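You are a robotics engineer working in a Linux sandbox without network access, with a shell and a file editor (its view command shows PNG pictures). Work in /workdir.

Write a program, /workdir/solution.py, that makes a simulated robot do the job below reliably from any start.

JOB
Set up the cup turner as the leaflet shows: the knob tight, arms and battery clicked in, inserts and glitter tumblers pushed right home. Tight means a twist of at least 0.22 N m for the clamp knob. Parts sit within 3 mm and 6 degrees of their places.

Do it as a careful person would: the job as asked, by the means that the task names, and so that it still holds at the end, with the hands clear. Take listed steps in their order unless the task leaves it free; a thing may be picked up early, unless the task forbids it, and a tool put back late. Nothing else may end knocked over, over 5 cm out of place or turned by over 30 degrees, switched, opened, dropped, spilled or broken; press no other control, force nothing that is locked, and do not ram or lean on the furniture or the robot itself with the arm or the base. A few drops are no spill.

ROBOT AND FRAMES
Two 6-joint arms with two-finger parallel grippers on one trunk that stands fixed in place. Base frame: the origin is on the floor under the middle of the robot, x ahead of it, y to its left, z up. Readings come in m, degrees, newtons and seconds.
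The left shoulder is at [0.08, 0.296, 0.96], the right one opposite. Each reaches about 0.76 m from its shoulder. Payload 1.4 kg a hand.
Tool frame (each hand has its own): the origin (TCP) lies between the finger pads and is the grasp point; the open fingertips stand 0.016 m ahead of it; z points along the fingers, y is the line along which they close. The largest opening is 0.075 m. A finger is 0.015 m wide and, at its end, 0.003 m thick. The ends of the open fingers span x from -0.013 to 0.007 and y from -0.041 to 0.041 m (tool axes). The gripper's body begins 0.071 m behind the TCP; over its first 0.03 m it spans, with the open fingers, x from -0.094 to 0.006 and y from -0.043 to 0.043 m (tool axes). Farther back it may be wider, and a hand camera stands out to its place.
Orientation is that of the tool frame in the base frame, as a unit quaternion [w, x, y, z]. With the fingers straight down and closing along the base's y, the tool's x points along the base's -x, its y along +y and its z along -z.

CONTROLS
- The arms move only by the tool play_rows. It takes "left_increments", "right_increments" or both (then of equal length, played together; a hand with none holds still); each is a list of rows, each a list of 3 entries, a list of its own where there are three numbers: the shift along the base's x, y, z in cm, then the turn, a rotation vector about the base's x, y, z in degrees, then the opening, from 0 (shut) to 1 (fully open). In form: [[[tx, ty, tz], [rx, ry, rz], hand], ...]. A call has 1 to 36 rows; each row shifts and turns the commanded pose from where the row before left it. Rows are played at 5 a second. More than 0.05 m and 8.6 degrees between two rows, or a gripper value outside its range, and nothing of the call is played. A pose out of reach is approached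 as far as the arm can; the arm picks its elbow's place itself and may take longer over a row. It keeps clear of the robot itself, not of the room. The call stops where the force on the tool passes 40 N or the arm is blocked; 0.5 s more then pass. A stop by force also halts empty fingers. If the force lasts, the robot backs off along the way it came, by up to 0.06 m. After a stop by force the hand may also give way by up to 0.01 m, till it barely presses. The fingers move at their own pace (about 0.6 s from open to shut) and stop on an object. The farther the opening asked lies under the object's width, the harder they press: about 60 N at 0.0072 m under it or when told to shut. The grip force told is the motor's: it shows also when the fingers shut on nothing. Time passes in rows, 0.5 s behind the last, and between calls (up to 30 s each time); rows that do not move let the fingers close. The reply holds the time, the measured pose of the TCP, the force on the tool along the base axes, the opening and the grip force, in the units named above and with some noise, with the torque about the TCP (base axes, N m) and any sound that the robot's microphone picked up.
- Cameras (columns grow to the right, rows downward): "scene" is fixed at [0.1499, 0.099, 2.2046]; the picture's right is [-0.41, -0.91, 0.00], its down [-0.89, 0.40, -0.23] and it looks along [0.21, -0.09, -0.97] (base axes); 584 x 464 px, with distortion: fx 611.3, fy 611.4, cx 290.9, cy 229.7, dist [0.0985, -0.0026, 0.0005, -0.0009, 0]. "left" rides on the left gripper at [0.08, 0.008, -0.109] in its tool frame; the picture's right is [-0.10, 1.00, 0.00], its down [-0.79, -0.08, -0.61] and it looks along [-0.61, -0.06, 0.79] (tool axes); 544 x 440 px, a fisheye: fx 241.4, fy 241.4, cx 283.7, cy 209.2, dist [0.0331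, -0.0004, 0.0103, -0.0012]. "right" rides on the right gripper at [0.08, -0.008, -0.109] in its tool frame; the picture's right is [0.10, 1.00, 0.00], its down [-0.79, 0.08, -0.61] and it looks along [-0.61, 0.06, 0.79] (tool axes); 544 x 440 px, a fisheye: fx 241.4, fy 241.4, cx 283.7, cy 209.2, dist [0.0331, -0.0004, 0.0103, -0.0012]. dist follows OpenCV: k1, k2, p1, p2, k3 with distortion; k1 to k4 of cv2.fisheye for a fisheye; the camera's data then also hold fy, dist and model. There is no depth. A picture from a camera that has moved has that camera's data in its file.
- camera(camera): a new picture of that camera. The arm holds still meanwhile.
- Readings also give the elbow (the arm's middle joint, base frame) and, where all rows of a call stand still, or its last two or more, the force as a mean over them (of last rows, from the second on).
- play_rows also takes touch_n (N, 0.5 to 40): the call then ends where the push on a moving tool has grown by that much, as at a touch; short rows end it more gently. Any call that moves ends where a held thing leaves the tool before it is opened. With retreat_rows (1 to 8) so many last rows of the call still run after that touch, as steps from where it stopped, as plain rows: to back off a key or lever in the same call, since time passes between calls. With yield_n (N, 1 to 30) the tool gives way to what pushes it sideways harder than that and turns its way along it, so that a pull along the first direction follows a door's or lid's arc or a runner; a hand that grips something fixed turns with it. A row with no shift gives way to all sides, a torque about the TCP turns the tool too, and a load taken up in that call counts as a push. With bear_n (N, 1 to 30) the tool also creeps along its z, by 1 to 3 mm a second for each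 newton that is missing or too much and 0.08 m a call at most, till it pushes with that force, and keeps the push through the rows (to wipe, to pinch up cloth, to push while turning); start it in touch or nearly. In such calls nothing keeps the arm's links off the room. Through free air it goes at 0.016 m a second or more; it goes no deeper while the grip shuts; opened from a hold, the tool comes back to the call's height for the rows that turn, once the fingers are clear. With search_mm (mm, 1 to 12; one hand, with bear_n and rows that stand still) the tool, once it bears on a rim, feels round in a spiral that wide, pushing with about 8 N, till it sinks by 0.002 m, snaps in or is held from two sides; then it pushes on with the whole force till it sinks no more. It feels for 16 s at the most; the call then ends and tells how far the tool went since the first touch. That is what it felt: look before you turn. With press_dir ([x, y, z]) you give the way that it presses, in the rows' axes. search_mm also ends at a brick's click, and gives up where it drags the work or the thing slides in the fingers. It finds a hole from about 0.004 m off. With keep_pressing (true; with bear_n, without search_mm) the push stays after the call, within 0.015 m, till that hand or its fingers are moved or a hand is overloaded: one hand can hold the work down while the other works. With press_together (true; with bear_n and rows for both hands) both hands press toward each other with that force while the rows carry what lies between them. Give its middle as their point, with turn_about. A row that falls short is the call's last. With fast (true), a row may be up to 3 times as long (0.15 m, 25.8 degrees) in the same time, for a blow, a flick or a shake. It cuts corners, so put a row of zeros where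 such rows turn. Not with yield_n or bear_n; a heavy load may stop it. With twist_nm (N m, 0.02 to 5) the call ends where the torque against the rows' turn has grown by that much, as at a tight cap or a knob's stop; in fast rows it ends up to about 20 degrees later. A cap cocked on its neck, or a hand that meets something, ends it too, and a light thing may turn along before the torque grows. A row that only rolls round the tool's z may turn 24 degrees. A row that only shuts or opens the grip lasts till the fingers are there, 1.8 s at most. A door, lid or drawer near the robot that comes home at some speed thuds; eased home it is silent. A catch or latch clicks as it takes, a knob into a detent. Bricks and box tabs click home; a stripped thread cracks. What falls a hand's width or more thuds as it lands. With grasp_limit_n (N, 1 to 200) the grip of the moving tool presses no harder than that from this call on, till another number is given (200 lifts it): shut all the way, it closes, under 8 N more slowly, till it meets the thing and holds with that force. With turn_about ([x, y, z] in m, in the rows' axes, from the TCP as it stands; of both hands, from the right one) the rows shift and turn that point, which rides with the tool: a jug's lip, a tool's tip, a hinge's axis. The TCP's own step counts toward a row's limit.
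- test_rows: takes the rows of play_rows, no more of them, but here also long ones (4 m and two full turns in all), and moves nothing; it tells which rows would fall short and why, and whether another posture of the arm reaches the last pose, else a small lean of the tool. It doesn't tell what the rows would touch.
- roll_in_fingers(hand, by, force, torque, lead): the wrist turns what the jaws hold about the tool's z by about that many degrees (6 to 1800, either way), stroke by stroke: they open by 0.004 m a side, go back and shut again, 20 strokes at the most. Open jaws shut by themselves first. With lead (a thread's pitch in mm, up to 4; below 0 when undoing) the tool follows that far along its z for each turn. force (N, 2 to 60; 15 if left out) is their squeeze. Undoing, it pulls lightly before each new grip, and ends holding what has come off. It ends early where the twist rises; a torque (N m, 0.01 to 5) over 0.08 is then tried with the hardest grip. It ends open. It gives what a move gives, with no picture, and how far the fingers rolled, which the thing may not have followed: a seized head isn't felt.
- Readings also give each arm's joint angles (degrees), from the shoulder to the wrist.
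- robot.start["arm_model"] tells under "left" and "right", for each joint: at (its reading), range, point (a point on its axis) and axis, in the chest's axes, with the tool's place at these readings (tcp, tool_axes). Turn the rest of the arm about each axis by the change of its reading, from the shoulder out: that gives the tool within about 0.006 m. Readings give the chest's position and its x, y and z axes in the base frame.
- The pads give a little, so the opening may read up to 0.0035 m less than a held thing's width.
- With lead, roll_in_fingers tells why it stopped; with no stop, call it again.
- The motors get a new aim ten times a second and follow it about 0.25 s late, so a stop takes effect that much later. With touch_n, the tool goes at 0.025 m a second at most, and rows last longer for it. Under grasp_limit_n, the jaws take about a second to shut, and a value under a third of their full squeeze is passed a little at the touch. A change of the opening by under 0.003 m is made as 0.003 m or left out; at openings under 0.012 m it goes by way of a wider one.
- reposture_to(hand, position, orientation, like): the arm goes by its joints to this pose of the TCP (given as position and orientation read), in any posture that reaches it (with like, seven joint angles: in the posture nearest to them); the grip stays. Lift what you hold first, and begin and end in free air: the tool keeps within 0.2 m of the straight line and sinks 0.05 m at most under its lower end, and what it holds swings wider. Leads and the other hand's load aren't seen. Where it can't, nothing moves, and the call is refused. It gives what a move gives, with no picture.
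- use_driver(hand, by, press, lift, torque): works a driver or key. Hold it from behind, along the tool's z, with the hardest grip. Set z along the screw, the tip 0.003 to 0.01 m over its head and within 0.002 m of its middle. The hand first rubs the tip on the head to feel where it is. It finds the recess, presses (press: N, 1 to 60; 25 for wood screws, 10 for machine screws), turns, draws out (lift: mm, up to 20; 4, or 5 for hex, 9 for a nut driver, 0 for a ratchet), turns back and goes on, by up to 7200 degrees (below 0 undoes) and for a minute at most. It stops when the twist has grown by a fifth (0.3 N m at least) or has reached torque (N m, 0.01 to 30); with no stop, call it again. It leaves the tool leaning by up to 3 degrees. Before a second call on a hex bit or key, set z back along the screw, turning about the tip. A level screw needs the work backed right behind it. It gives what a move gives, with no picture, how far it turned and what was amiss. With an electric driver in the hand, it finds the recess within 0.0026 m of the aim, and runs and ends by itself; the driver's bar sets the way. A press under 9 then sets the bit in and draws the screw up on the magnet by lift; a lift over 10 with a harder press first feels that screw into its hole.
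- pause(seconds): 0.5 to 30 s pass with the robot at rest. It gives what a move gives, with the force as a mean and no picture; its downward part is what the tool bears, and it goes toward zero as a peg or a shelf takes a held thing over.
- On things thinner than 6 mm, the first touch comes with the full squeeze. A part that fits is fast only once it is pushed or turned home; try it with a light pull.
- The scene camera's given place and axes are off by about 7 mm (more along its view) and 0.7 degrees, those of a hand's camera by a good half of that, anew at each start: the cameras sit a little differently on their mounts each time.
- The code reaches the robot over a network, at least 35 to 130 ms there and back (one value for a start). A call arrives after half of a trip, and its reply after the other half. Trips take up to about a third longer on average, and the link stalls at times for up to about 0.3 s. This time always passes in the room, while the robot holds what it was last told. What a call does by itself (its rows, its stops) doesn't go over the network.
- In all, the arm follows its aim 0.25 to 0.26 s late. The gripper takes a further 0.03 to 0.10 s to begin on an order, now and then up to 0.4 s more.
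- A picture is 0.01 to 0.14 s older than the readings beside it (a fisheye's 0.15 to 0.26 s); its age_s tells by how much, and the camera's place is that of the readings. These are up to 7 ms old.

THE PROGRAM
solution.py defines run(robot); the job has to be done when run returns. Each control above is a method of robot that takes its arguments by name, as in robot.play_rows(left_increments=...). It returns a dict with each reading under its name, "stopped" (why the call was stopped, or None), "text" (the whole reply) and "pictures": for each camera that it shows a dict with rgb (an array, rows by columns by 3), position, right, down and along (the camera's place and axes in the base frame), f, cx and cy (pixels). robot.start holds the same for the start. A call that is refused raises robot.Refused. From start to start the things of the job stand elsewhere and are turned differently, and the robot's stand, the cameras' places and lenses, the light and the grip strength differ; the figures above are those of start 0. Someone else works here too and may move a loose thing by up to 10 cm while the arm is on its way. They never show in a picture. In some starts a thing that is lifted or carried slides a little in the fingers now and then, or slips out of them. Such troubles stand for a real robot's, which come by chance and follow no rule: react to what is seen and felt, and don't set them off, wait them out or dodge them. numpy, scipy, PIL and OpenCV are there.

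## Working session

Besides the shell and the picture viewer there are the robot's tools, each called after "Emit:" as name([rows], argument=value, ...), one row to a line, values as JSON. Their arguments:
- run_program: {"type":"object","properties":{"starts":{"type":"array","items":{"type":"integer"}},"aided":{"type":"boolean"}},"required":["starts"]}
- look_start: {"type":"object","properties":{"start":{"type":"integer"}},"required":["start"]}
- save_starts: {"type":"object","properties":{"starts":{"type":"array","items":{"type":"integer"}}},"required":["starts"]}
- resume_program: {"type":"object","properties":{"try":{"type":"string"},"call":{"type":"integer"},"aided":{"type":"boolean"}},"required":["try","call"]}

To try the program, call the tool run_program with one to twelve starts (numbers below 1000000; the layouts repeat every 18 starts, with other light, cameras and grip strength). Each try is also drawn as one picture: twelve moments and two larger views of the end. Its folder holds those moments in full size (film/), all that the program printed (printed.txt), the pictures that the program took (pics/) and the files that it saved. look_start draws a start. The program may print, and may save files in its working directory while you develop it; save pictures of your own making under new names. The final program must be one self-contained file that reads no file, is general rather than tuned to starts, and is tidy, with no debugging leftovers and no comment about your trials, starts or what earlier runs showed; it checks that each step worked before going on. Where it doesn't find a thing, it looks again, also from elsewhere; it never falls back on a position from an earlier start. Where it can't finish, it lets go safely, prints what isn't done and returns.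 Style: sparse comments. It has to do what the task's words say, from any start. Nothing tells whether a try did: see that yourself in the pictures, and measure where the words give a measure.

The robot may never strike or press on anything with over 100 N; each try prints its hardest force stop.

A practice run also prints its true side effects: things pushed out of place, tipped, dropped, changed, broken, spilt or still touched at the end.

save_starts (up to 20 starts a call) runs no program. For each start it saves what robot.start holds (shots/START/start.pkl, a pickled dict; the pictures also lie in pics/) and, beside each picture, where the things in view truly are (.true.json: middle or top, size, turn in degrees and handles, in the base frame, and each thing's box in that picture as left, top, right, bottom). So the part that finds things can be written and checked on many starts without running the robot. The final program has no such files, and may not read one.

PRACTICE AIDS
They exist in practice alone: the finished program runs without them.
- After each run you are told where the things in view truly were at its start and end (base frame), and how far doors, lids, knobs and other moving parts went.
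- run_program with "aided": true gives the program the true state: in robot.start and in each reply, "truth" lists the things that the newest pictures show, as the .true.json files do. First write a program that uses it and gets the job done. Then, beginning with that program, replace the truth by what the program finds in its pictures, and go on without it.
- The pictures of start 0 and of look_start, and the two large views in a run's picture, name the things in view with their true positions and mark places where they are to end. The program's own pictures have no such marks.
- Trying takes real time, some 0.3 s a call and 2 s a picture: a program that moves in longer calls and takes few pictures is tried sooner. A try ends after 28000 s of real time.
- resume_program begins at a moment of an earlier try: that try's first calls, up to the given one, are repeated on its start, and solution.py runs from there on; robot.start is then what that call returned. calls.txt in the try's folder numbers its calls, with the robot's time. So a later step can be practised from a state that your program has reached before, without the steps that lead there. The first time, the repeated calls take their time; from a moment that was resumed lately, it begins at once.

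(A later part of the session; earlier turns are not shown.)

```bash
cd /workdir && cat dev/p7_job.py
```

```text
# ---------------------------------------------------------------- handling parts

def squeezed(local, grasp):
    """A part's pose in the hand once the pads have squared and centred it."""
    point = apply(local @ grasp, (0, 0, PAD_AHEAD * MM))
    return pose(point * (1, 0, 1), rot(np.cross((local @ grasp)[:3, 1], EY))) @ pose(-point) @ local


class Handler:
    """Takes parts up, carries them and puts them down."""

    def __init__(self, world):
        self.world, self.planner, self.base = world, Planner(world), world.base

    def grip(self, part, move):
        """Shut the hand on a part; tells False if the part turns out to lie elsewhere."""
        world, hand = self.world, move.hand

        def tool():
            return moved(part.T @ move.grasp, move.aside * EX)

        world.park(world.other(hand))
        hand.preshape(move.width + 2 * move.room)
        hand.shunned.append(tool())
        world.travel(hand, moved(tool(), HOVER * EZ))
        found = inspect(world, hand, part)
        if found:
            hand.creep(tool(), -EZ, (35, 22, 12))
            part.slack = resting(part.T, 1.5, 1.5, 0.1 if part is self.base else 1)
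            found = world.look(hand, part).seen[part][1] > 0.35 or inspect(world, hand, part)
        if found:
            hand.creep(tool(), -EZ, (5, 1.5, 0))
            hand.jaws(0)
            LOG("GRIP", part.kind, "%.1f of %.1f" % (hand.width / MM, move.width / MM), P6(inv(tool()) @ hand.T))
            if abs(hand.width - move.width) > (5 * MM if move.width > 6 * MM else 3 * MM) or hand.width < 0.4 * MM:
                part.lost = True
                raise Trouble("the %s hand missed the %s" % (hand.side, part.kind))
            hand.hold(part)
        hand.shunned.pop()
        return found

    def take(self, part, move):
        hand = move.hand
        if self.grip(part, move):
            part.local = squeezed(part.local, move.grasp)
            if part.kind == "knob" and (hand.width > 30.6 * MM) != (move.width > 31 * MM):
                part.local = part.local @ turn(EZ, 30)
            part.slack = spread((1.5, 1.0, 1.5), (2, 3, 2), inv(part.local))
            hand.step(HOVER * EZ, speed=0.015)
            self.world.look(hand)

    def release(self, hand, room, parent=None):
        hand.jaws(hand.width + 2 * room + 1 * MM)
        part = hand.drop()
        part.attach(parent)
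        hand.step(HOVER * EZ)
        return part

    def put(self, hand, place, room):
        world, part = self.world, hand.held
        LOG("PUT", part.kind, P6(inv(world.board.T) @ place.T), describe(place.T @ inv(part.local)))
        world.travel(hand, moved(place.T @ inv(part.local), 0.03 * EZ))
        world.look(hand)
        hand.creep(place.T @ inv(part.local), -EZ, (18, 10, 5, 1.5, -1.5))
        self.release(hand, room)
        part.T = place.T
        inspect(world, hand, part)

    def fetch(self, part, goals):
        """Get a part into a hand that can take it to one of the goals; gives the hand, that place and its room."""
        for _ in range(8):
            planned = []
            if part.lost:
                seek(self.world, part)
            if not isinstance(part.parent, Hand):
                move = self.planner.next_move(part, goals())
                planned = [move.place] * (not move.place.final)
                self.take(part, move)
            if isinstance(part.parent, Hand):
                hand = part.parent
                place, room = self.planner.onward(hand, lambda: planned, goals, lambda: self.planner.stops(part))
                if place.final:
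                    return hand, place, room
                self.put(hand, place, room)
        raise Trouble("the %s can't be got hold of" % part.kind)

    def set_aside(self, part, keep_out=()):
        self.put(*self.fetch(part, lambda: self.planner.stops(part, keep_out, True)))

    def drag_base(self, path):
        """Slide the base along the path by its post, with some of its weight taken up."""
        move, path = plan_drag(self.planner, path)
        LOG("DRAG", move.hand.side, describe(self.base.T @ move.grasp), len(path), P6(inv(self.world.board.T) @ path[-1]))
        if self.grip(self.base, move):
            hand, grasp = move.hand, inv(self.base.local)
            hand.step(0.007 * EZ, speed=0.004)
            lift = (hand.T @ inv(grasp))[2, 3] - path[0][2, 3]
            hand.follow([moved(T @ grasp, lift * EZ) for T in path], 0.01)
            hand.step(-0.007 * EZ, speed=0.004)
            hand.relax()
            self.release(hand, move.room)
            self.base.T = path[-1]
            inspect(self.world, hand, self.base)
            LOG("DRAGGED", P6(inv(self.world.board.T) @ self.base.T))

    def arrange_base(self):
        """Bring the base to where both hands can work on it, clearing its way first."""
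        for _ in range(10):
            path, blocking = plan_base(self.world)
            if blocking:
                self.set_aside(blocking[0], [new_part("base", T) for T in path[::4] + path[-1:]])
            elif path:
                self.drag_base(path)
            else:
                break

    def watch(self, hand, *sought):
        """Look at the base and these parts; it is trouble if the base has been moved."""
        self.base.slack = resting(self.base.T, 1.5, 0.8, 0.05)
        view = self.world.look(hand, self.base, *sought)
        if view.seen[self.base][1] < 0.4 and not inspect(self.world, hand, self.base):
            raise Trouble("the base has been moved")
        return view


# ---------------------------------------------------------------- the job

POCKETED = {"motor": (49.6, 46, 62), "battery": (44, 30, 42)}
TIGHT = 0.36


class Job(Handler):
    def __init__(self, world):
        super().__init__(world)
        self.seats, self.entering = seats(self.base), None

    def line_up(self, hand, seat, aim):
        """Bring the held part to aim, given in its seat's frame, looking on the way."""
        part, under = hand.held, [seat.on.part] if seat.on else []

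        def tool():
            return seat.T @ aim @ inv(part.local)

        self.world.park(self.world.other(hand))
        self.world.travel(hand, moved(tool(), -0.016 * seat.direction + 0.025 * EZ))
        self.watch(hand)
        hand.go(moved(tool(), -0.018 * seat.direction), speed=0.012)
        for marks in ((13, 9.5, 6.5), (4.5, 3, 1.5, 0)):
            self.watch(hand, *under)
            hand.creep(tool(), seat.direction, marks)
        LOG("LINED", seat.name, P6(inv(seat.T @ aim) @ part.T), describe(hand.T))

    def corner_in(self, hand, seat):
        """Dip one corner into the pocket, draw it into the pocket's corner and stand the part up there."""
        toward = np.array([1, -np.sign(seat.local[1, 3] - POST_Y * MM), 0])
        corner = pose((toward - EZ) * POCKETED[seat.kind] / 2 * MM)

        def tipped(degrees, inside, depth):
            lean = corner @ turn(np.cross(EZ, toward), degrees) @ inv(corner)
            return pose((seat.engaged - depth * MM) * EZ - toward * inside * MM) @ lean

        self.line_up(hand, seat, tipped(6, 2, -2))
        self.entering = seat
        lead = hand.aim @ inv(hand.read)
        for stage in ((6, 2, 5), (6, -3.5, 5), (3, -3.5, 5), (0, -3, 6), (0, -1.5, 8), (0, 0, 9)):
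            hand.play(hand.rows_along([lead @ hand.calibration.reading(seat.T @ tipped(*stage) @ inv(hand.held.local))], 0.003))
            LOG("  stage", stage, P6(inv(seat.T) @ hand.held.T))

    def slide(self, hand, seat):
        """Push the held part in lightly, circling where it meets a rim; tells whether it went in."""
        push, limit = Push(hand, seat.direction, seat.part.T[:3, 3]), 4.5 if seat.kind in AXLE else 8.0
        travel = seat.offsets()[0]
        for radius in (2, 3.5, 5, 0):
            push.until(limit, travel + 8 * MM, 1.5 if seat.kind in AXLE else 3)
            if travel - push.depth + FLEX * push.force < seat.catch + 4 * MM or not radius:
                break
            push.circle(radius * MM)
        if seat.kind == "battery" and push.depth > travel - 6 * MM:
            push.until(24, travel + 20 * MM, 4)
        push.ease()
        self.watch(hand)
        short = seat.offsets()[0]
        LOG("SLID", seat.name, "travel %.1f" % (travel / MM), "offsets %.1f %.1f %.1f" % tuple(np.divide(seat.offsets(), (MM, MM, 1))))
        return short < max(seat.catch + 4 * MM, seat.engaged - 0.015)

    def insert(self, seat):
        hand, place, room = self.fetch(seat.part, seat.places)
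        self.world.link.clicked = False
        if seat.kind in POCKETED:
            self.corner_in(hand, seat)
        else:
            self.line_up(hand, seat, pose(-(seat.engaged + 2 * MM) * seat.way, (inv(seat.T) @ place.T)[:3, :3]))
            self.entering = seat
        if not self.slide(hand, seat):
            hand.step(-seat.direction * (seat.engaged - seat.offsets()[0] + 0.018), speed=0.006)
            self.entering = None
            raise Trouble("the %s didn't go in" % seat.name)
        self.entering, seat.fast, seat.presses = None, self.world.link.clicked, 0
        self.release(hand, room, self.base)
        self.examine(seat, hand)

    def examine(self, seat, hand):
        """Measure how a part sits; one that isn't in its seat is loose again."""
        part, same = seat.part, seat.nearest(seat.part.T)
        part.T = seat.T @ pose(-seat.way * max(seat.offsets()[0], 0)) @ same
        mm, degrees = (0.4, 0.6) if seat.kind in AXLE else (0.5, (1, 1, 8)) if seat.kind == "knob" else (1.5, 1.5)
        part.slack = spread(np.where(seat.way, 2.5, mm), degrees, inv(same))
        count, quality = self.watch(hand, part).seen[part]
        if quality < 0.35:
            part.attach(None)
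            inspect(self.world, hand, part)
        short, aside, angle = seat.offsets()
        inside = short < max(seat.catch + 3 * MM, seat.engaged - 0.012) and aside < 2.6 * MM and angle < 5
        part.attach(self.base if inside else None)
        LOG("SITS", seat.name, count, "%.2f" % quality, "offsets %.1f %.1f %.1f" % (short / MM, aside / MM, angle), inside, seat.fast)

    def tighten(self, seat):
        """Screw the knob down in strokes, and at last by small steps till the twist has risen enough."""
        world, knob = self.world, seat.part
        phase = turn(EZ, heading(knob.local[:3, 0]))

        def axis():
            return seat.T @ shift(z=7.5) @ phase

        hand, grasp, span = plan_turning(world, axis())
        LOG("TURN", hand.side, describe(axis() @ grasp), span)
        world.park(world.other(hand))
        hand.preshape(0.044)
        hand.shunned.append(axis() @ grasp)
        world.travel(hand, moved(axis() @ grasp, 0.03 * EZ))
        free, wary = [], False
        for count in range(3600 // span):
            if count % 4 == 0:
                knob.slack = spread((0.3, 0.3, 1.5), (0.3, 0.3, 8))
                self.watch(hand, knob)
            hand.creep(axis() @ grasp, -EZ, (12, 4, 0) if count == 0 else (0,))
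            hand.jaws(0)
            if not 0.025 < hand.width < 0.036:
                raise Trouble("the hand missed the knob")
            lead, start = inv(hand.read) @ hand.aim, hand.T

            def aims(first, last):
                return [hand.calibration.reading(T) @ lead for T in stroke(axis(), grasp, first, last, 1.5)[1:]]

            def turned():
                return wrap(heading(start[:3, 1]) - heading(hand.T[:3, 1]))

            twists = []
            if not wary:
                wary = bool(hand.play(hand.rows_along(aims(0, -span), 0.02), twist_nm=0.2)["stopped"])
                free += [hand.twist] * (not wary)
            for angle in np.arange(max(turned(), 0) + 4, span + 12, 3) if wary else ():
                hand.play(hand.rows_along(aims(1 - angle, -angle), 0.02), rest=1)
                twists.append(hand.twist - np.median(free[-5:] or [0.1]))
                seat.fast = len(twists) > 2 and np.median(twists[-3:]) > TIGHT
                if seat.fast:
                    break
            LOG("  stroke", count, "w%.1f" % (hand.width / MM), "turned %.0f" % turned(), "Mz %.2f" % hand.twist, *["%.2f" % t for t in twists])
            wary, angle = wary and np.median(twists[-3:] or [1]) > 0.1, turned()
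            knob.local = moved(knob.local, -EZ * np.clip(seat.offsets()[0], 0, angle / 360 * MM)) @ turn(EZ, -angle)
            if twists:
                hand.relax()
            hand.jaws(0.044)
            if seat.fast:
                break
            phase = phase @ turn(EZ, wrap(-angle, 60))
            hand.go(*stroke(axis(), grasp, -angle - wrap(-angle, 60), 0), speed=0.02)
        hand.shunned.pop()
        hand.step(HOVER * EZ)
        self.examine(seat, hand)

    def touch(self, hand, tool, way, *sought):
        """Bring the fingertips to just short of tool(), the pose in which they touch."""
        hand.preshape(TIPS)
        hand.shunned.append(tool())
        self.world.travel(hand, moved(tool(), -0.018 * way))
        self.watch(hand, *sought)
        hand.creep(tool(), way, (12, 8, 4.5))
        hand.shunned.pop()
        return apply(hand.T, (0, 0, 0.016))

    def push_home(self, seat):
        """Push a part onto its axle with the fingertips, while the other hand holds the turner down."""
        world, part = self.world, seat.part
        tail = apply(part.T, (part.shape.corners[:, 0].min(), 0, 0)) + 0.014 * EZ * (seat.kind == "insert")
        run = max(seat.offsets()[0], 0)
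        hand, tool, hold = plan_press(world, seat, tail, run)
        LOG("PRESS", hand.side, describe(tool), describe(hold), P6(inv(self.base.T) @ hold))
        helper, tool, hold = world.other(hand), inv(part.T) @ tool, inv(self.base.T) @ hold
        world.park(hand)
        brace = Push(helper, -EZ, self.touch(helper, lambda: self.base.T @ hold, -EZ))
        brace.until(27, 0.03, 6)
        push = Push(hand, seat.direction, self.touch(hand, lambda: part.T @ tool, seat.direction), brace)
        push.until(27 if seat.catch else 16, run + 0.035, 2.8)
        self.pressed(seat, push)
        brace.ease()
        helper.step(0.04 * EZ)
        hand.step(0.035 * EZ - 0.01 * seat.direction)
        self.examine(seat, hand)

    def press_down(self, seat):
        part = seat.part
        hand, tool = plan_top_press(self.world, part, apply(part.T, (0, 0, part.shape.corners[:, 2].max())))
        LOG("PRESS", hand.side, describe(tool))
        tool = inv(part.T) @ tool
        self.world.park(self.world.other(hand))
        push = Push(hand, -EZ, self.touch(hand, lambda: part.T @ tool, -EZ))
        push.until(34, 0.035, 4)
        self.pressed(seat, push)
        hand.step(0.035 * EZ)
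        self.examine(seat, hand)

    def pressed(self, seat, push):
        """End a push. A catch that stays silent under two hard pushes had taken before."""
        seat.presses += push.force > (22 if seat.catch else 12) or push.hand.load > 33
        seat.fast = self.world.link.clicked or seat.presses > bool(seat.catch)
        self.world.link.clicked = False
        push.ease(0.005)
        seat.part.T = moved(seat.part.T, seat.direction * seat.offsets()[0] * seat.fast)

    def home(self, seat):
        if seat.part is None or seat.part.parent is not self.base:
            return False
        if seat.catch:
            return seat.fast and seat.offsets()[0] < 2.5 * MM
        return seat.offsets()[0] < (1.5 if seat.kind in AXLE and not seat.fast else 3) * MM

    def work_on(self, seat):
        if seat.part.parent is not self.base:
            if seat.kind in ("motor", "bar") and not isinstance(seat.part.parent, Hand):
                self.arrange_base()
            self.insert(seat)
        elif seat.kind == "knob":
            self.tighten(seat)
        elif seat.kind in AXLE:
            self.push_home(seat)
        else:
            self.press_down(seat)

    def recover(self, seat, failures):
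        """Free the hands after trouble, and find out how things stand."""
        world, entering, self.entering = self.world, self.entering, None
        for hand in world.hands:
            if hand.held and (entering or hand.held is self.base):
                hand.relax()
                self.release(hand, 5 * MM, entering and self.base)
            elif hand.T[2, 3] < TABLE_LEVEL + 0.17:
                if not hand.held and hand.opening == 0:
                    hand.jaws(hand.width + 0.012)
                hand.go(world.raised(hand, hand.T, hand.T[2, 3] + 0.04), speed=0.01)
        hand = peek(world, apply(self.base.T, (0, 0, 0.04)), hidden=world.group(self.base))
        if hand:
            inspect(world, hand, self.base)
            if seat.part.parent is self.base:
                self.examine(seat, hand)
        for hand in world.hands:
            if hand.held and (failures % 3 == 0 or hand.held is not seat.part):
                hand.shunned.append(seat.T @ seat.nearest(hand.held.T) @ inv(hand.held.local))
                self.put(hand, *self.planner.onward(hand, lambda: self.planner.stops(hand.held)))
        for part in world.parts:
            if part.lost:
                seek(world, part)

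    def mount(self, seat):
        taken = [other.part for other in self.seats]
        loose = [part for part in self.world.parts if part.kind == seat.kind and part not in taken]
        seat.part = seat.part or max(loose, key=lambda part: part.T[1, 3])
        failures, shaken = 0, False
        for _ in range(16):
            try:
                if shaken:
                    self.recover(seat, failures)
                shaken = False
                if self.home(seat):
                    LOG("HOME", seat.name)
                    return
                self.work_on(seat)
            except Trouble as trouble:
                print("%s: %s" % (seat.name, trouble))
                LOG("TROUBLE", seat.name, trouble)
                failures, shaken = failures + 1, True
        raise Trouble("the %s could not be fitted" % seat.name)

    def finish(self):
        """Put down what is held and take both hands out of the way."""
        for hand in self.world.hands:
            try:
                if hand.held:
                    self.put(hand, *self.planner.onward(hand, lambda: self.planner.stops(hand.held)))
                self.world.park(hand)
            except Trouble as trouble:
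                print(trouble)


def run(robot):
    world = World(robot)
    TRUTH(world, "start")
    try:
        survey(world)
    except Trouble as trouble:
        print("Nothing is done:", trouble)
        return
    job = Job(world)
    try:
        for seat in job.seats:
            job.mount(seat)
    except Trouble as trouble:
        print("Stopped:", trouble)
    job.finish()
    left = [seat.name for seat in job.seats if not job.home(seat)]
    print("Not done: " + ", ".join(left) if left else "The cup turner is set up.")
    TRUTH(world, "end")
```

```bash
cd /workdir && cat dev/p0_geom.py dev/p1_models.py
```

```text
import copy
import itertools
import re

import cv2
import numpy as np
from scipy.linalg import block_diag
from scipy.ndimage import gaussian_filter1d, maximum_filter1d
from scipy.spatial import ConvexHull, cKDTree
from scipy.spatial.transform import Rotation

MM = 1e-3
DEG = np.pi / 180
EX, EY, EZ = np.eye(3)
norm = np.linalg.norm


# ---------------------------------------------------------------- poses (4 x 4)

def pose(p=(0, 0, 0), R=np.eye(3)):
    T = np.zeros(np.broadcast_shapes(np.shape(p)[:-1], np.shape(R)[:-2]) + (4, 4))
    T[..., :3, :3], T[..., :3, 3], T[..., 3, 3] = R, p, 1
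    return T


def shift(x=0.0, y=0.0, z=0.0):
    return pose((x * MM, y * MM, z * MM))


def rot(v):
    return cv2.Rodrigues(np.asarray(v, float).reshape(3, 1))[0]


def turn(axis, degrees):
    return pose(R=rot(np.asarray(axis, float) * degrees * DEG))


def turns(axis, step, span=360):
    return [turn(axis, a) for a in range(0, span, step)]


def rotvec(R):
    return Rotation.from_matrix(R[:3, :3]).as_rotvec()


def inv(T):
    return pose(-T[:3, :3].T @ T[:3, 3], T[:3, :3].T)


def apply(T, P):
    return np.asarray(P) @ T[:3, :3].T + T[:3, 3]


def exp6(d):
    return pose(d[:3], rot(d[3:]))


def log6(T):
    return np.r_[T[:3, 3], rotvec(T)]


def moved(T, d):
    return pose(T[:3, 3] + d, T[:3, :3])


def blend(A, B, s):
    return pose(A[:3, 3] + s * (B[:3, 3] - A[:3, 3]), rot(s * rotvec(B @ inv(A))) @ A[:3, :3])


def gap(A, B):
    """Distance (m) and angle (degrees) between two poses."""
    return norm(A[:3, 3] - B[:3, 3]), norm(rotvec(inv(A) @ B)) / DEG


def heading(v):
    return np.arctan2(v[1], v[0]) / DEG


def wrap(a, period=360.0):
    return (a + period / 2) % period - period / 2


def unit(v):
    return v / np.maximum(norm(v, axis=-1, keepdims=True), 1e-12)


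def adjoint(T):
    R, p = T[:3, :3], T[:3, 3]
    return np.block([[R, np.cross(p, R.T).T], [np.zeros((3, 3)), R]])


def spread(mm, degrees, within=np.eye(4)):
    """How far a pose may be off, as a matrix; the amounts are given along the axes of the frame within."""
    return adjoint(within) * np.r_[np.broadcast_to(mm, 3) * MM, np.broadcast_to(degrees, 3) * DEG]


def level(T):
    """The room's axes, seen from the pose T."""
    return pose(R=T[:3, :3].T)


# ---------------------------------------------------------------- shapes (given in mm)

# Brightness, redness and blueness of a top face (logarithms, against the board's colour), and how much they vary.
MATERIALS = {
    "none": ((0.0, 0.1, -0.1), (9, 9, 9)),
    "wood": ((-0.05, 0.23, -0.28), (0.15, 0.04, 0.05)),
    "plate": ((0.02, 0.22, -0.26), (0.15, 0.035, 0.05)),
    "board": ((0.0, 0.0, 0.0), (0.16, 0.025, 0.03)),
    "rest": ((-0.55, 0.25, -0.3), (0.3, 0.04, 0.06)),
    "black": ((-1.1, 0.14, -0.08), (0.25, 0.04, 0.05)),
    "grey": ((0.02, 0.11, -0.06), (0.12, 0.025, 0.025)),
    "white": ((0.21, 0.13, -0.1), (0.13, 0.025, 0.025)),
    "metal": ((0.15, 0.18, -0.2), (0.25, 0.07, 0.11)),
    "alu": ((0.2, 0.135, -0.09), (0.17, 0.03, 0.03)),
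    "pink": ((0.02, 0.43, 0.01), (0.17, 0.08, 0.035)),
    "green": ((-0.35, -0.54, -0.55), (0.16, 0.06, 0.06)),
    "bore": ((-1.1, -0.25, -0.42), (0.25, 0.25, 0.15)),
    "red": ((-1.2, 1.5, -0.04), (0.3, 0.3, 0.06)),
    "blue": ((-0.68, -0.32, 0.66), (0.25, 0.08, 0.13)),
    "orange": ((-0.35, 0.72, -0.72), (0.2, 0.12, 0.18)),
    "hand": ((-0.9, 0.14, -0.1), (0.4, 0.05, 0.05)),
}
MATERIAL = {name: i for i, name in enumerate(MATERIALS)}
TINT, TINT_SPREAD = np.array(list(MATERIALS.values()), np.float32).transpose(1, 0, 2)
TO_TINT = np.array([(1 / 3, 1, 0), (1 / 3, -1, -1), (1 / 3, 0, 1)], np.float32)
BOARD_COLOUR, FLARE = np.array((0.58, 0.69, 0.79), np.float32), 0.08


def tint_of(material, up):
    """The tint of a face whose normal points that much upwards, and its spread."""
    dim = (1 - np.clip(up, -0.2, 1))[..., None].astype(np.float32)
    return TINT[material] - dim * np.float32((0.9, 0.02, -0.02)), TINT_SPREAD[material] + dim * np.float32((0.17, 0.025, 0.025))


class Solid:
    """A convex piece: its planes, points along its edges, and its axis if it is round."""

    def __init__(self, corners, material, edges=(), axis=None, step=3.0):
        self.corners = np.asarray(corners, float) * MM
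        self.material = MATERIAL[material]
        planes = ConvexHull(self.corners).equations
        self.planes = planes[np.unique(planes.round(6), axis=0, return_index=True)[1]]
        self.axis = axis
        points, tangents = [np.zeros((0, 3))], [np.zeros((0, 3))]
        for a, b in edges:
            n = int(norm(b - a) / step + 0.537)
            if n:
                points.append((a + np.outer((np.arange(n) + 0.5) / n, b - a)) * MM)
                tangents.append(np.tile(unit(b - a), (n, 1)))
        self.points, self.tangents = np.vstack(points), np.vstack(tangents)


def box(x, y, z, material, step=3.0):
    c = np.array(list(itertools.product(x, y, z)), float)
    edges = [(c[i], c[i | k]) for i in range(8) for k in (1, 2, 4) if not i & k]
    return Solid(c, material, edges, step=step)


def cylinder(axis, span, radii, material, centre=(0, 0, 0), rims=(0, 1)):
    radii = np.broadcast_to(radii, 2)
    u = np.roll(axis, 1)
    v = np.cross(axis, u)
    ends = [np.asarray(centre, float) + axis * s for s in span]

    def circle(n):
        a = (np.arange(n) + 0.5) * 2 * np.pi / n
        return np.outer(np.cos(a), u) + np.outer(np.sin(a), v)

    solid = Solid(np.vstack([e + r * circle(20) for e, r in zip(ends, radii)]), material,
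                  axis=(ends[0] * MM, ends[1] * MM, radii * MM))
    for k in rims:
        ring = circle(int(max(14, radii[k] * 2 + 0.37)))
        solid.points = np.vstack([solid.points, (ends[k] + radii[k] * ring) * MM])
        solid.tangents = np.vstack([solid.tangents, np.cross(axis, ring)])
    return solid


def frame(x, y, z, wall, material):
    """Four walls round the opening x by y."""
    wx, wy = np.broadcast_to(wall, 2)
    long = (x[0] - wx, x[1] + wx)
    return [box(long, (y[0] - wy, y[0]), z, material), box(long, (y[1], y[1] + wy), z, material),
            box((x[0] - wx, x[0]), y, z, material), box((x[1], x[1] + wx), y, z, material)]


def about(centre, size):
    return centre - size / 2, centre + size / 2


class Shape:
    def __init__(self, solids):
        self.solids = solids
        self.planes = np.vstack([s.planes for s in solids])
        self.starts = np.cumsum([0] + [len(s.planes) for s in solids[:-1]])
        self.owner = np.concatenate([[k] * len(s.planes) for k, s in enumerate(solids)])
        self.materials = np.array([s.material for s in solids])
        self.points = np.vstack([s.points for s in solids])
        self.tangents = np.vstack([s.tangents for s in solids])
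        self.corners = np.vstack([s.corners for s in solids])
        self.centre = (self.corners.min(0) + self.corners.max(0)) / 2
        self.radius = norm(self.corners - self.centre, axis=1).max()

    def edges(self, eye):
        """Edge points and tangents, with the outlines of round pieces as seen from eye."""
        points, tangents = [self.points], [self.tangents]
        for a, b, radii in (s.axis for s in self.solids if s.axis):
            along = unit(b - a)
            out = eye - a - along * ((eye - a) @ along)
            c = radii.mean() / max(norm(out), 1e-6)
            n = int(norm(b - a) / (3 * MM) + 0.537)
            if c < 0.95 and n:
                s = ((np.arange(n) + 0.5) / n)[:, None]
                for sign in (1, -1):
                    side = c * unit(out) + sign * np.sqrt(1 - c * c) * np.cross(along, unit(out))
                    p, q = a + radii[0] * side, b + radii[1] * side
                    points.append(p + s * (q - p))
                    tangents.append(np.tile(unit(q - p), (n, 1)))
        return np.vstack(points), np.vstack(tangents)

    def cast(self, eye, rays):
        """Distance, plane index of the first hit of each ray (inf where it misses)."""
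        slope = rays @ self.planes[:, :3].T
        slope[np.abs(slope) < 1e-9] = 1e-9
        t = -(self.planes[:, :3] @ eye + self.planes[:, 3]) / slope
        entry = np.where(slope < 0, t, -np.inf)
        near = np.maximum.reduceat(entry, self.starts, axis=1)
        far = np.minimum.reduceat(np.where(slope > 0, t, np.inf), self.starts, axis=1)
        near[(near > far) | (near <= 0)] = np.inf
        first = near.argmin(1)
        plane = np.where(self.owner == first[:, None], entry, -np.inf).argmax(1)
        return near.min(1), plane

    def distance(self, points):
        """A lower bound of the distance of each point from the shape; below 0 inside."""
        d = points @ self.planes[:, :3].T + self.planes[:, 3]
        return np.maximum.reduceat(d, self.starts, axis=1).min(1)


class Part:
    """A shape with a pose, which may ride on a parent: the base, a hand or a camera."""

    def __init__(self, kind, shape, local, parent=None):
        self.kind, self.shape, self.local, self.parent = kind, shape, local, parent
        self.slack, self.lost = spread(0.01, 0.01), False

    @property
    def T(self):
        return self.local if self.parent is None else self.parent.T @ self.local

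    @T.setter
    def T(self, T):
        self.local = T if self.parent is None else inv(self.parent.T) @ T

    def attach(self, parent):
        T, self.parent = self.T, parent
        self.T = T


def cast(parts, eye, rays):
    """Distance, part index, material and surface normal that each ray meets first."""
    n = len(rays)
    depth, who, material, normal = np.full(n, np.inf), np.full(n, -1), np.zeros(n, int), np.zeros((n, 3))
    for k, part in enumerate(parts):
        shape, T = part.shape, part.T
        R, to = T[:3, :3], apply(T, shape.centre) - eye
        along = rays @ to
        close = np.nonzero((to @ to - along ** 2 < shape.radius ** 2) & (along > -shape.radius))[0]
        for near in (close[i:i + 4000] for i in range(0, len(close), 4000)):
            t, plane = shape.cast(apply(inv(T), eye), rays[near] @ R)
            hit = t < depth[near]
            i, plane = near[hit], plane[hit]
            depth[i], who[i] = t[hit], k
            material[i], normal[i] = shape.materials[shape.owner[plane]], shape.planes[plane, :3] @ R.T
    return depth, who, material, normal


# ---------------------------------------------------------------- the kit
# Each part's frame is that of its place on the base: x towards the motors, y left, z up.

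BLOCK_X, POST_Y, STATIONS = 62.4, 20.0, (68.0, -28.0)
PLATE_TOP, POCKET_FLOOR, POST_TOP, STUD_TOP = 17.4, 32.0, 102.0, 118.0
PAN_X, DOCK = -31.5, (62.2, -92.5)
BOARD_SIZE, BOARD_THICKNESS, TABLE_LEVEL = (340.0, 820.0), 8.0, 0.74


def block(x, y, z, material="none"):
    return Solid(list(itertools.product(x, y, z)), material)


def base_solids():
    solids = [box(about(0, 190), about(0, 236), (2, PLATE_TOP), "plate")]
    outer, inner, z = about(BLOCK_X, 63.4), about(BLOCK_X, 52), (PLATE_TOP, 46)
    left, right = (about(y, 48) for y in STATIONS)
    for y in ((POST_Y - 80, right[0]), (right[1], left[0]), (left[1], POST_Y + 80)):
        solids.append(box(outer, y, z, "black"))
    for y in (left, right):
        solids += [box((outer[0], inner[0]), y, z, "black"), box((inner[1], outer[1]), y, z, "black"),
                   box(inner, y, (PLATE_TOP, POCKET_FLOOR), "black")]
    solids += [box(about(BLOCK_X, 14), about(POST_Y, 14), (46, POST_TOP), "metal"),
               cylinder(EZ, (POST_TOP, STUD_TOP), 2.6, "metal", (BLOCK_X, POST_Y, 0))]
    for y in STATIONS:
        solids += frame(about(PAN_X, 105.1), about(y, 59), (PLATE_TOP, 18.7), 4.9, "black")
    return solids + frame(about(DOCK[0], 46), about(DOCK[1], 31.6), (PLATE_TOP, 29.6), 2.4, "black")


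def knob_solids():
    lobe = np.array([(0, 0), (12.3, -7.1), (16.6, -2.4), (16.6, 2.4), (12.3, 7.1)])
    solids = [cylinder(EZ, (-10.5, -0.5), 9.2, "black")]
    for k in range(6):
        outline = lobe @ turn(EZ, 60 * k)[:2, :2]
        low, high = (np.c_[outline, np.full(5, z)] for z in (-0.5, 10.2))
        edges = [(ring[i], ring[i + 1]) for ring in (low, high) for i in (1, 2, 3)]
        solids.append(Solid(np.vstack([low, high]), "black", edges + [(low[i], high[i]) for i in (2, 3)], step=2))
    return solids


def tumbler_solids(colour):
    return [cylinder(EX, (-49.8, 50), (27.9, 28.4), colour), cylinder(EX, (-50, -49.8), 27.9, "metal", rims=())]


def finger_solids(sign, with_edges):
    levels = [(16, 6.3, -5.7, 2.8, 0), (-10.8, 6.4, -28.6, 7.5, 0.7), (-44, 6.6, -52.3, 21.3, 2.4), (-56, 7, -94, 27, 3)]
    rings = [np.array([(front, sign * pad, z), (front, sign * thick, z), (back, sign * (pad + thick / 2), z),
                       (back, sign * pad, z)]) for z, front, back, thick, pad in levels]
    solids = []
    for k, (a, b) in enumerate(zip(rings, rings[1:])):
        edges = [(a[i], b[i]) for i in (0, 1, 3)] + [(a[0], a[1]), (a[0], a[3])] * (k == 0)
        solids.append(Solid(np.vstack([a, b]), "hand", edges if with_edges and k < 2 else (), step=1.5))
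    return solids


SHAPES = {kind: Shape(solids) for kind, solids in {
    "base": base_solids(),
    "motor": [box((-24.8, 24.8), about(0, 46), about(0, 62), "grey"),
              box((-43, -24.8), about(0, 8), about(9, 8), "metal"),
              cylinder(EX, (-25, -24.8), 14.8, "black", (0, 0, 9), rims=(0,))],
    "bar": frame(about(0, 15.2), about(0, 15.2), (-5, 5), (6.1, 67.1), "alu"),
    "knob": knob_solids(),
    "pan": frame(about(0, 100), about(0, 54), about(0, 17), 2, "pink")
    + [box(about(0, 100), about(0, 54), (-8.5, -6.5), "pink")],
    "arm": [box((29.5, 52.5), about(0, 24), about(0, 24), "white"), cylinder(EX, (-52.5, 29.5), 7.9, "white"),
            cylinder(EX, (-2.6, 1.7), 11.9, "white")],
    "insert": [cylinder(EX, (-24.2, 24.2), 25, "green"), cylinder(EX, (-26, -24.2), (22.6, 25), "green", rims=(0,)),
               cylinder(EX, (24.2, 26), (25, 22.6), "green", rims=(1,)), cylinder(EX, (-26.1, 26.1), 8.6, "bore")],
    "red": tumbler_solids("red"),
    "blue": tumbler_solids("blue"),
    "battery": [box(about(0, 44), about(0, 30), about(0, 42), "orange"),
                box(about(0, 35.5), (-15.1, -14), about(8, 15), "black")],
    "rest": [box(about(0, 200), (-28, -15), (0, 11), "rest"), box(about(0, 200), (15, 28), (0, 11), "rest"),
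             block(about(0, 200), (-15, 15), (0, 3), "rest")],
    "board": [box(*(about(0, s) for s in BOARD_SIZE), (-0.5, 0), "board", step=6),
              block(*(about(0, s) for s in BOARD_SIZE), (-BOARD_THICKNESS, -0.5), "rest")],
    "table": [block((-210, 600), (-610, 620), (-40, -BOARD_THICKNESS), "wood")],
    "finger+": finger_solids(1, True),
    "finger-": finger_solids(-1, True),
    "palm": [block((-95, 8), (-66, 66), (-100, -50), "hand")],
    "neck": [cylinder(EZ, (-200, -100), 33, "hand", (-44.5, 0, 0))],
    "wrist": [cylinder(EZ, (-140, -100), 31, "hand", (-44.5, 0, 0)), cylinder(EZ, (-270, -140), 48, "hand", (-44.5, 0, 0)),
              block((66, 110), (-25, 25), (-143, -99), "hand"), block((-15, 70), (-10, 10), (-135, -115), "hand")],
    "leaflet": [Solid([(x, y, z) for y in (-290, 290) for x, z in ((205, -8), (400, -8), (290, 270), (400, 270))], "none")],
    "wall": [block((-600, 600), (-700, -605), (-50, 800))],
    "backdrop": [block((-2000, 2000), (-2000, 2000), (200, 300), "white"),
                 block((-300, -200), (-2000, 2000), (-2000, 2000), "white")],
}.items()}


def new_part(kind, T, parent=None):
    return Part(kind, SHAPES[kind], T, parent)


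def skin(solids, step):
    """Points spread over the surface of some solids."""
    points = []
    for solid in solids:
        for a, b, c in solid.corners[ConvexHull(solid.corners).simplices]:
            n = int(max(norm(b - a), norm(c - a), norm(c - b)) / (step * MM)) + 1
            u, v = (g.ravel()[:, None] / n for g in np.mgrid[:n + 1, :n + 1])
            points.append((a + u * (b - a) + v * (c - a))[(u + v)[:, 0] < 1 + 1e-9])
    points = np.vstack([s.corners for s in solids] + points)
    return points[np.unique(np.floor(points / (0.8 * step * MM)), axis=0, return_index=True)[1]]


FINGER_SKIN = {s: np.vstack([skin(finger_solids(s, False)[:1], 6), skin(finger_solids(s, False)[1:], 11)]) for s in (1, -1)}
BODY_SKIN = np.vstack([skin([block((-95, 8), (-45, 45), (-100, -56))], 13), skin(SHAPES["wrist"].solids, 18)])
SKINS = {kind: skin(SHAPES[kind].solids, 8) for kind in
         ("base", "motor", "bar", "knob", "pan", "arm", "insert", "red", "blue", "battery", "rest")}


def patches(shape, count):
    """Equal patches of the open surface: their middles, normals (as long as the area) and materials."""
    rng = np.random.default_rng(0)
    hulls = [ConvexHull(solid.corners) for solid in shape.solids]
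    triangles = np.vstack([hull.points[hull.simplices] for hull in hulls])
    normals = np.vstack([hull.equations[:, :3] for hull in hulls])
    materials = np.repeat(shape.materials, [len(hull.simplices) for hull in hulls])
    areas = norm(np.cross(triangles[:, 1] - triangles[:, 0], triangles[:, 2] - triangles[:, 0]), axis=1) / 2
    k = np.searchsorted(np.cumsum(areas), (np.arange(8 * count) + 0.5) / (8 * count) * areas.sum())
    points = np.einsum("nc,ncx->nx", rng.dirichlet((1, 1, 1), len(k)), triangles[k])
    bare = np.nonzero(shape.distance(points + 0.05 * MM * normals[k]) > 0)[0]
    pick = bare[np.linspace(0, len(bare) - 1, count).astype(int)]
    return points[pick], normals[k[pick]] * areas.sum() * len(bare) / len(k) / count, materials[k[pick]]


PATCHES = {kind: patches(SHAPES[kind], 900 if kind == "base" else 400) for kind in SKINS}


def finger_skin(width):
    return np.vstack([FINGER_SKIN[s] + s * width / 2 * EY for s in (1, -1)])


def gripper_parts(T, width, parent=None):
    return [new_part(kind, T @ pose(side * width / 2 * EY), parent)
            for kind, side in (("finger+", 1), ("finger-", -1), ("palm", 0))]
```

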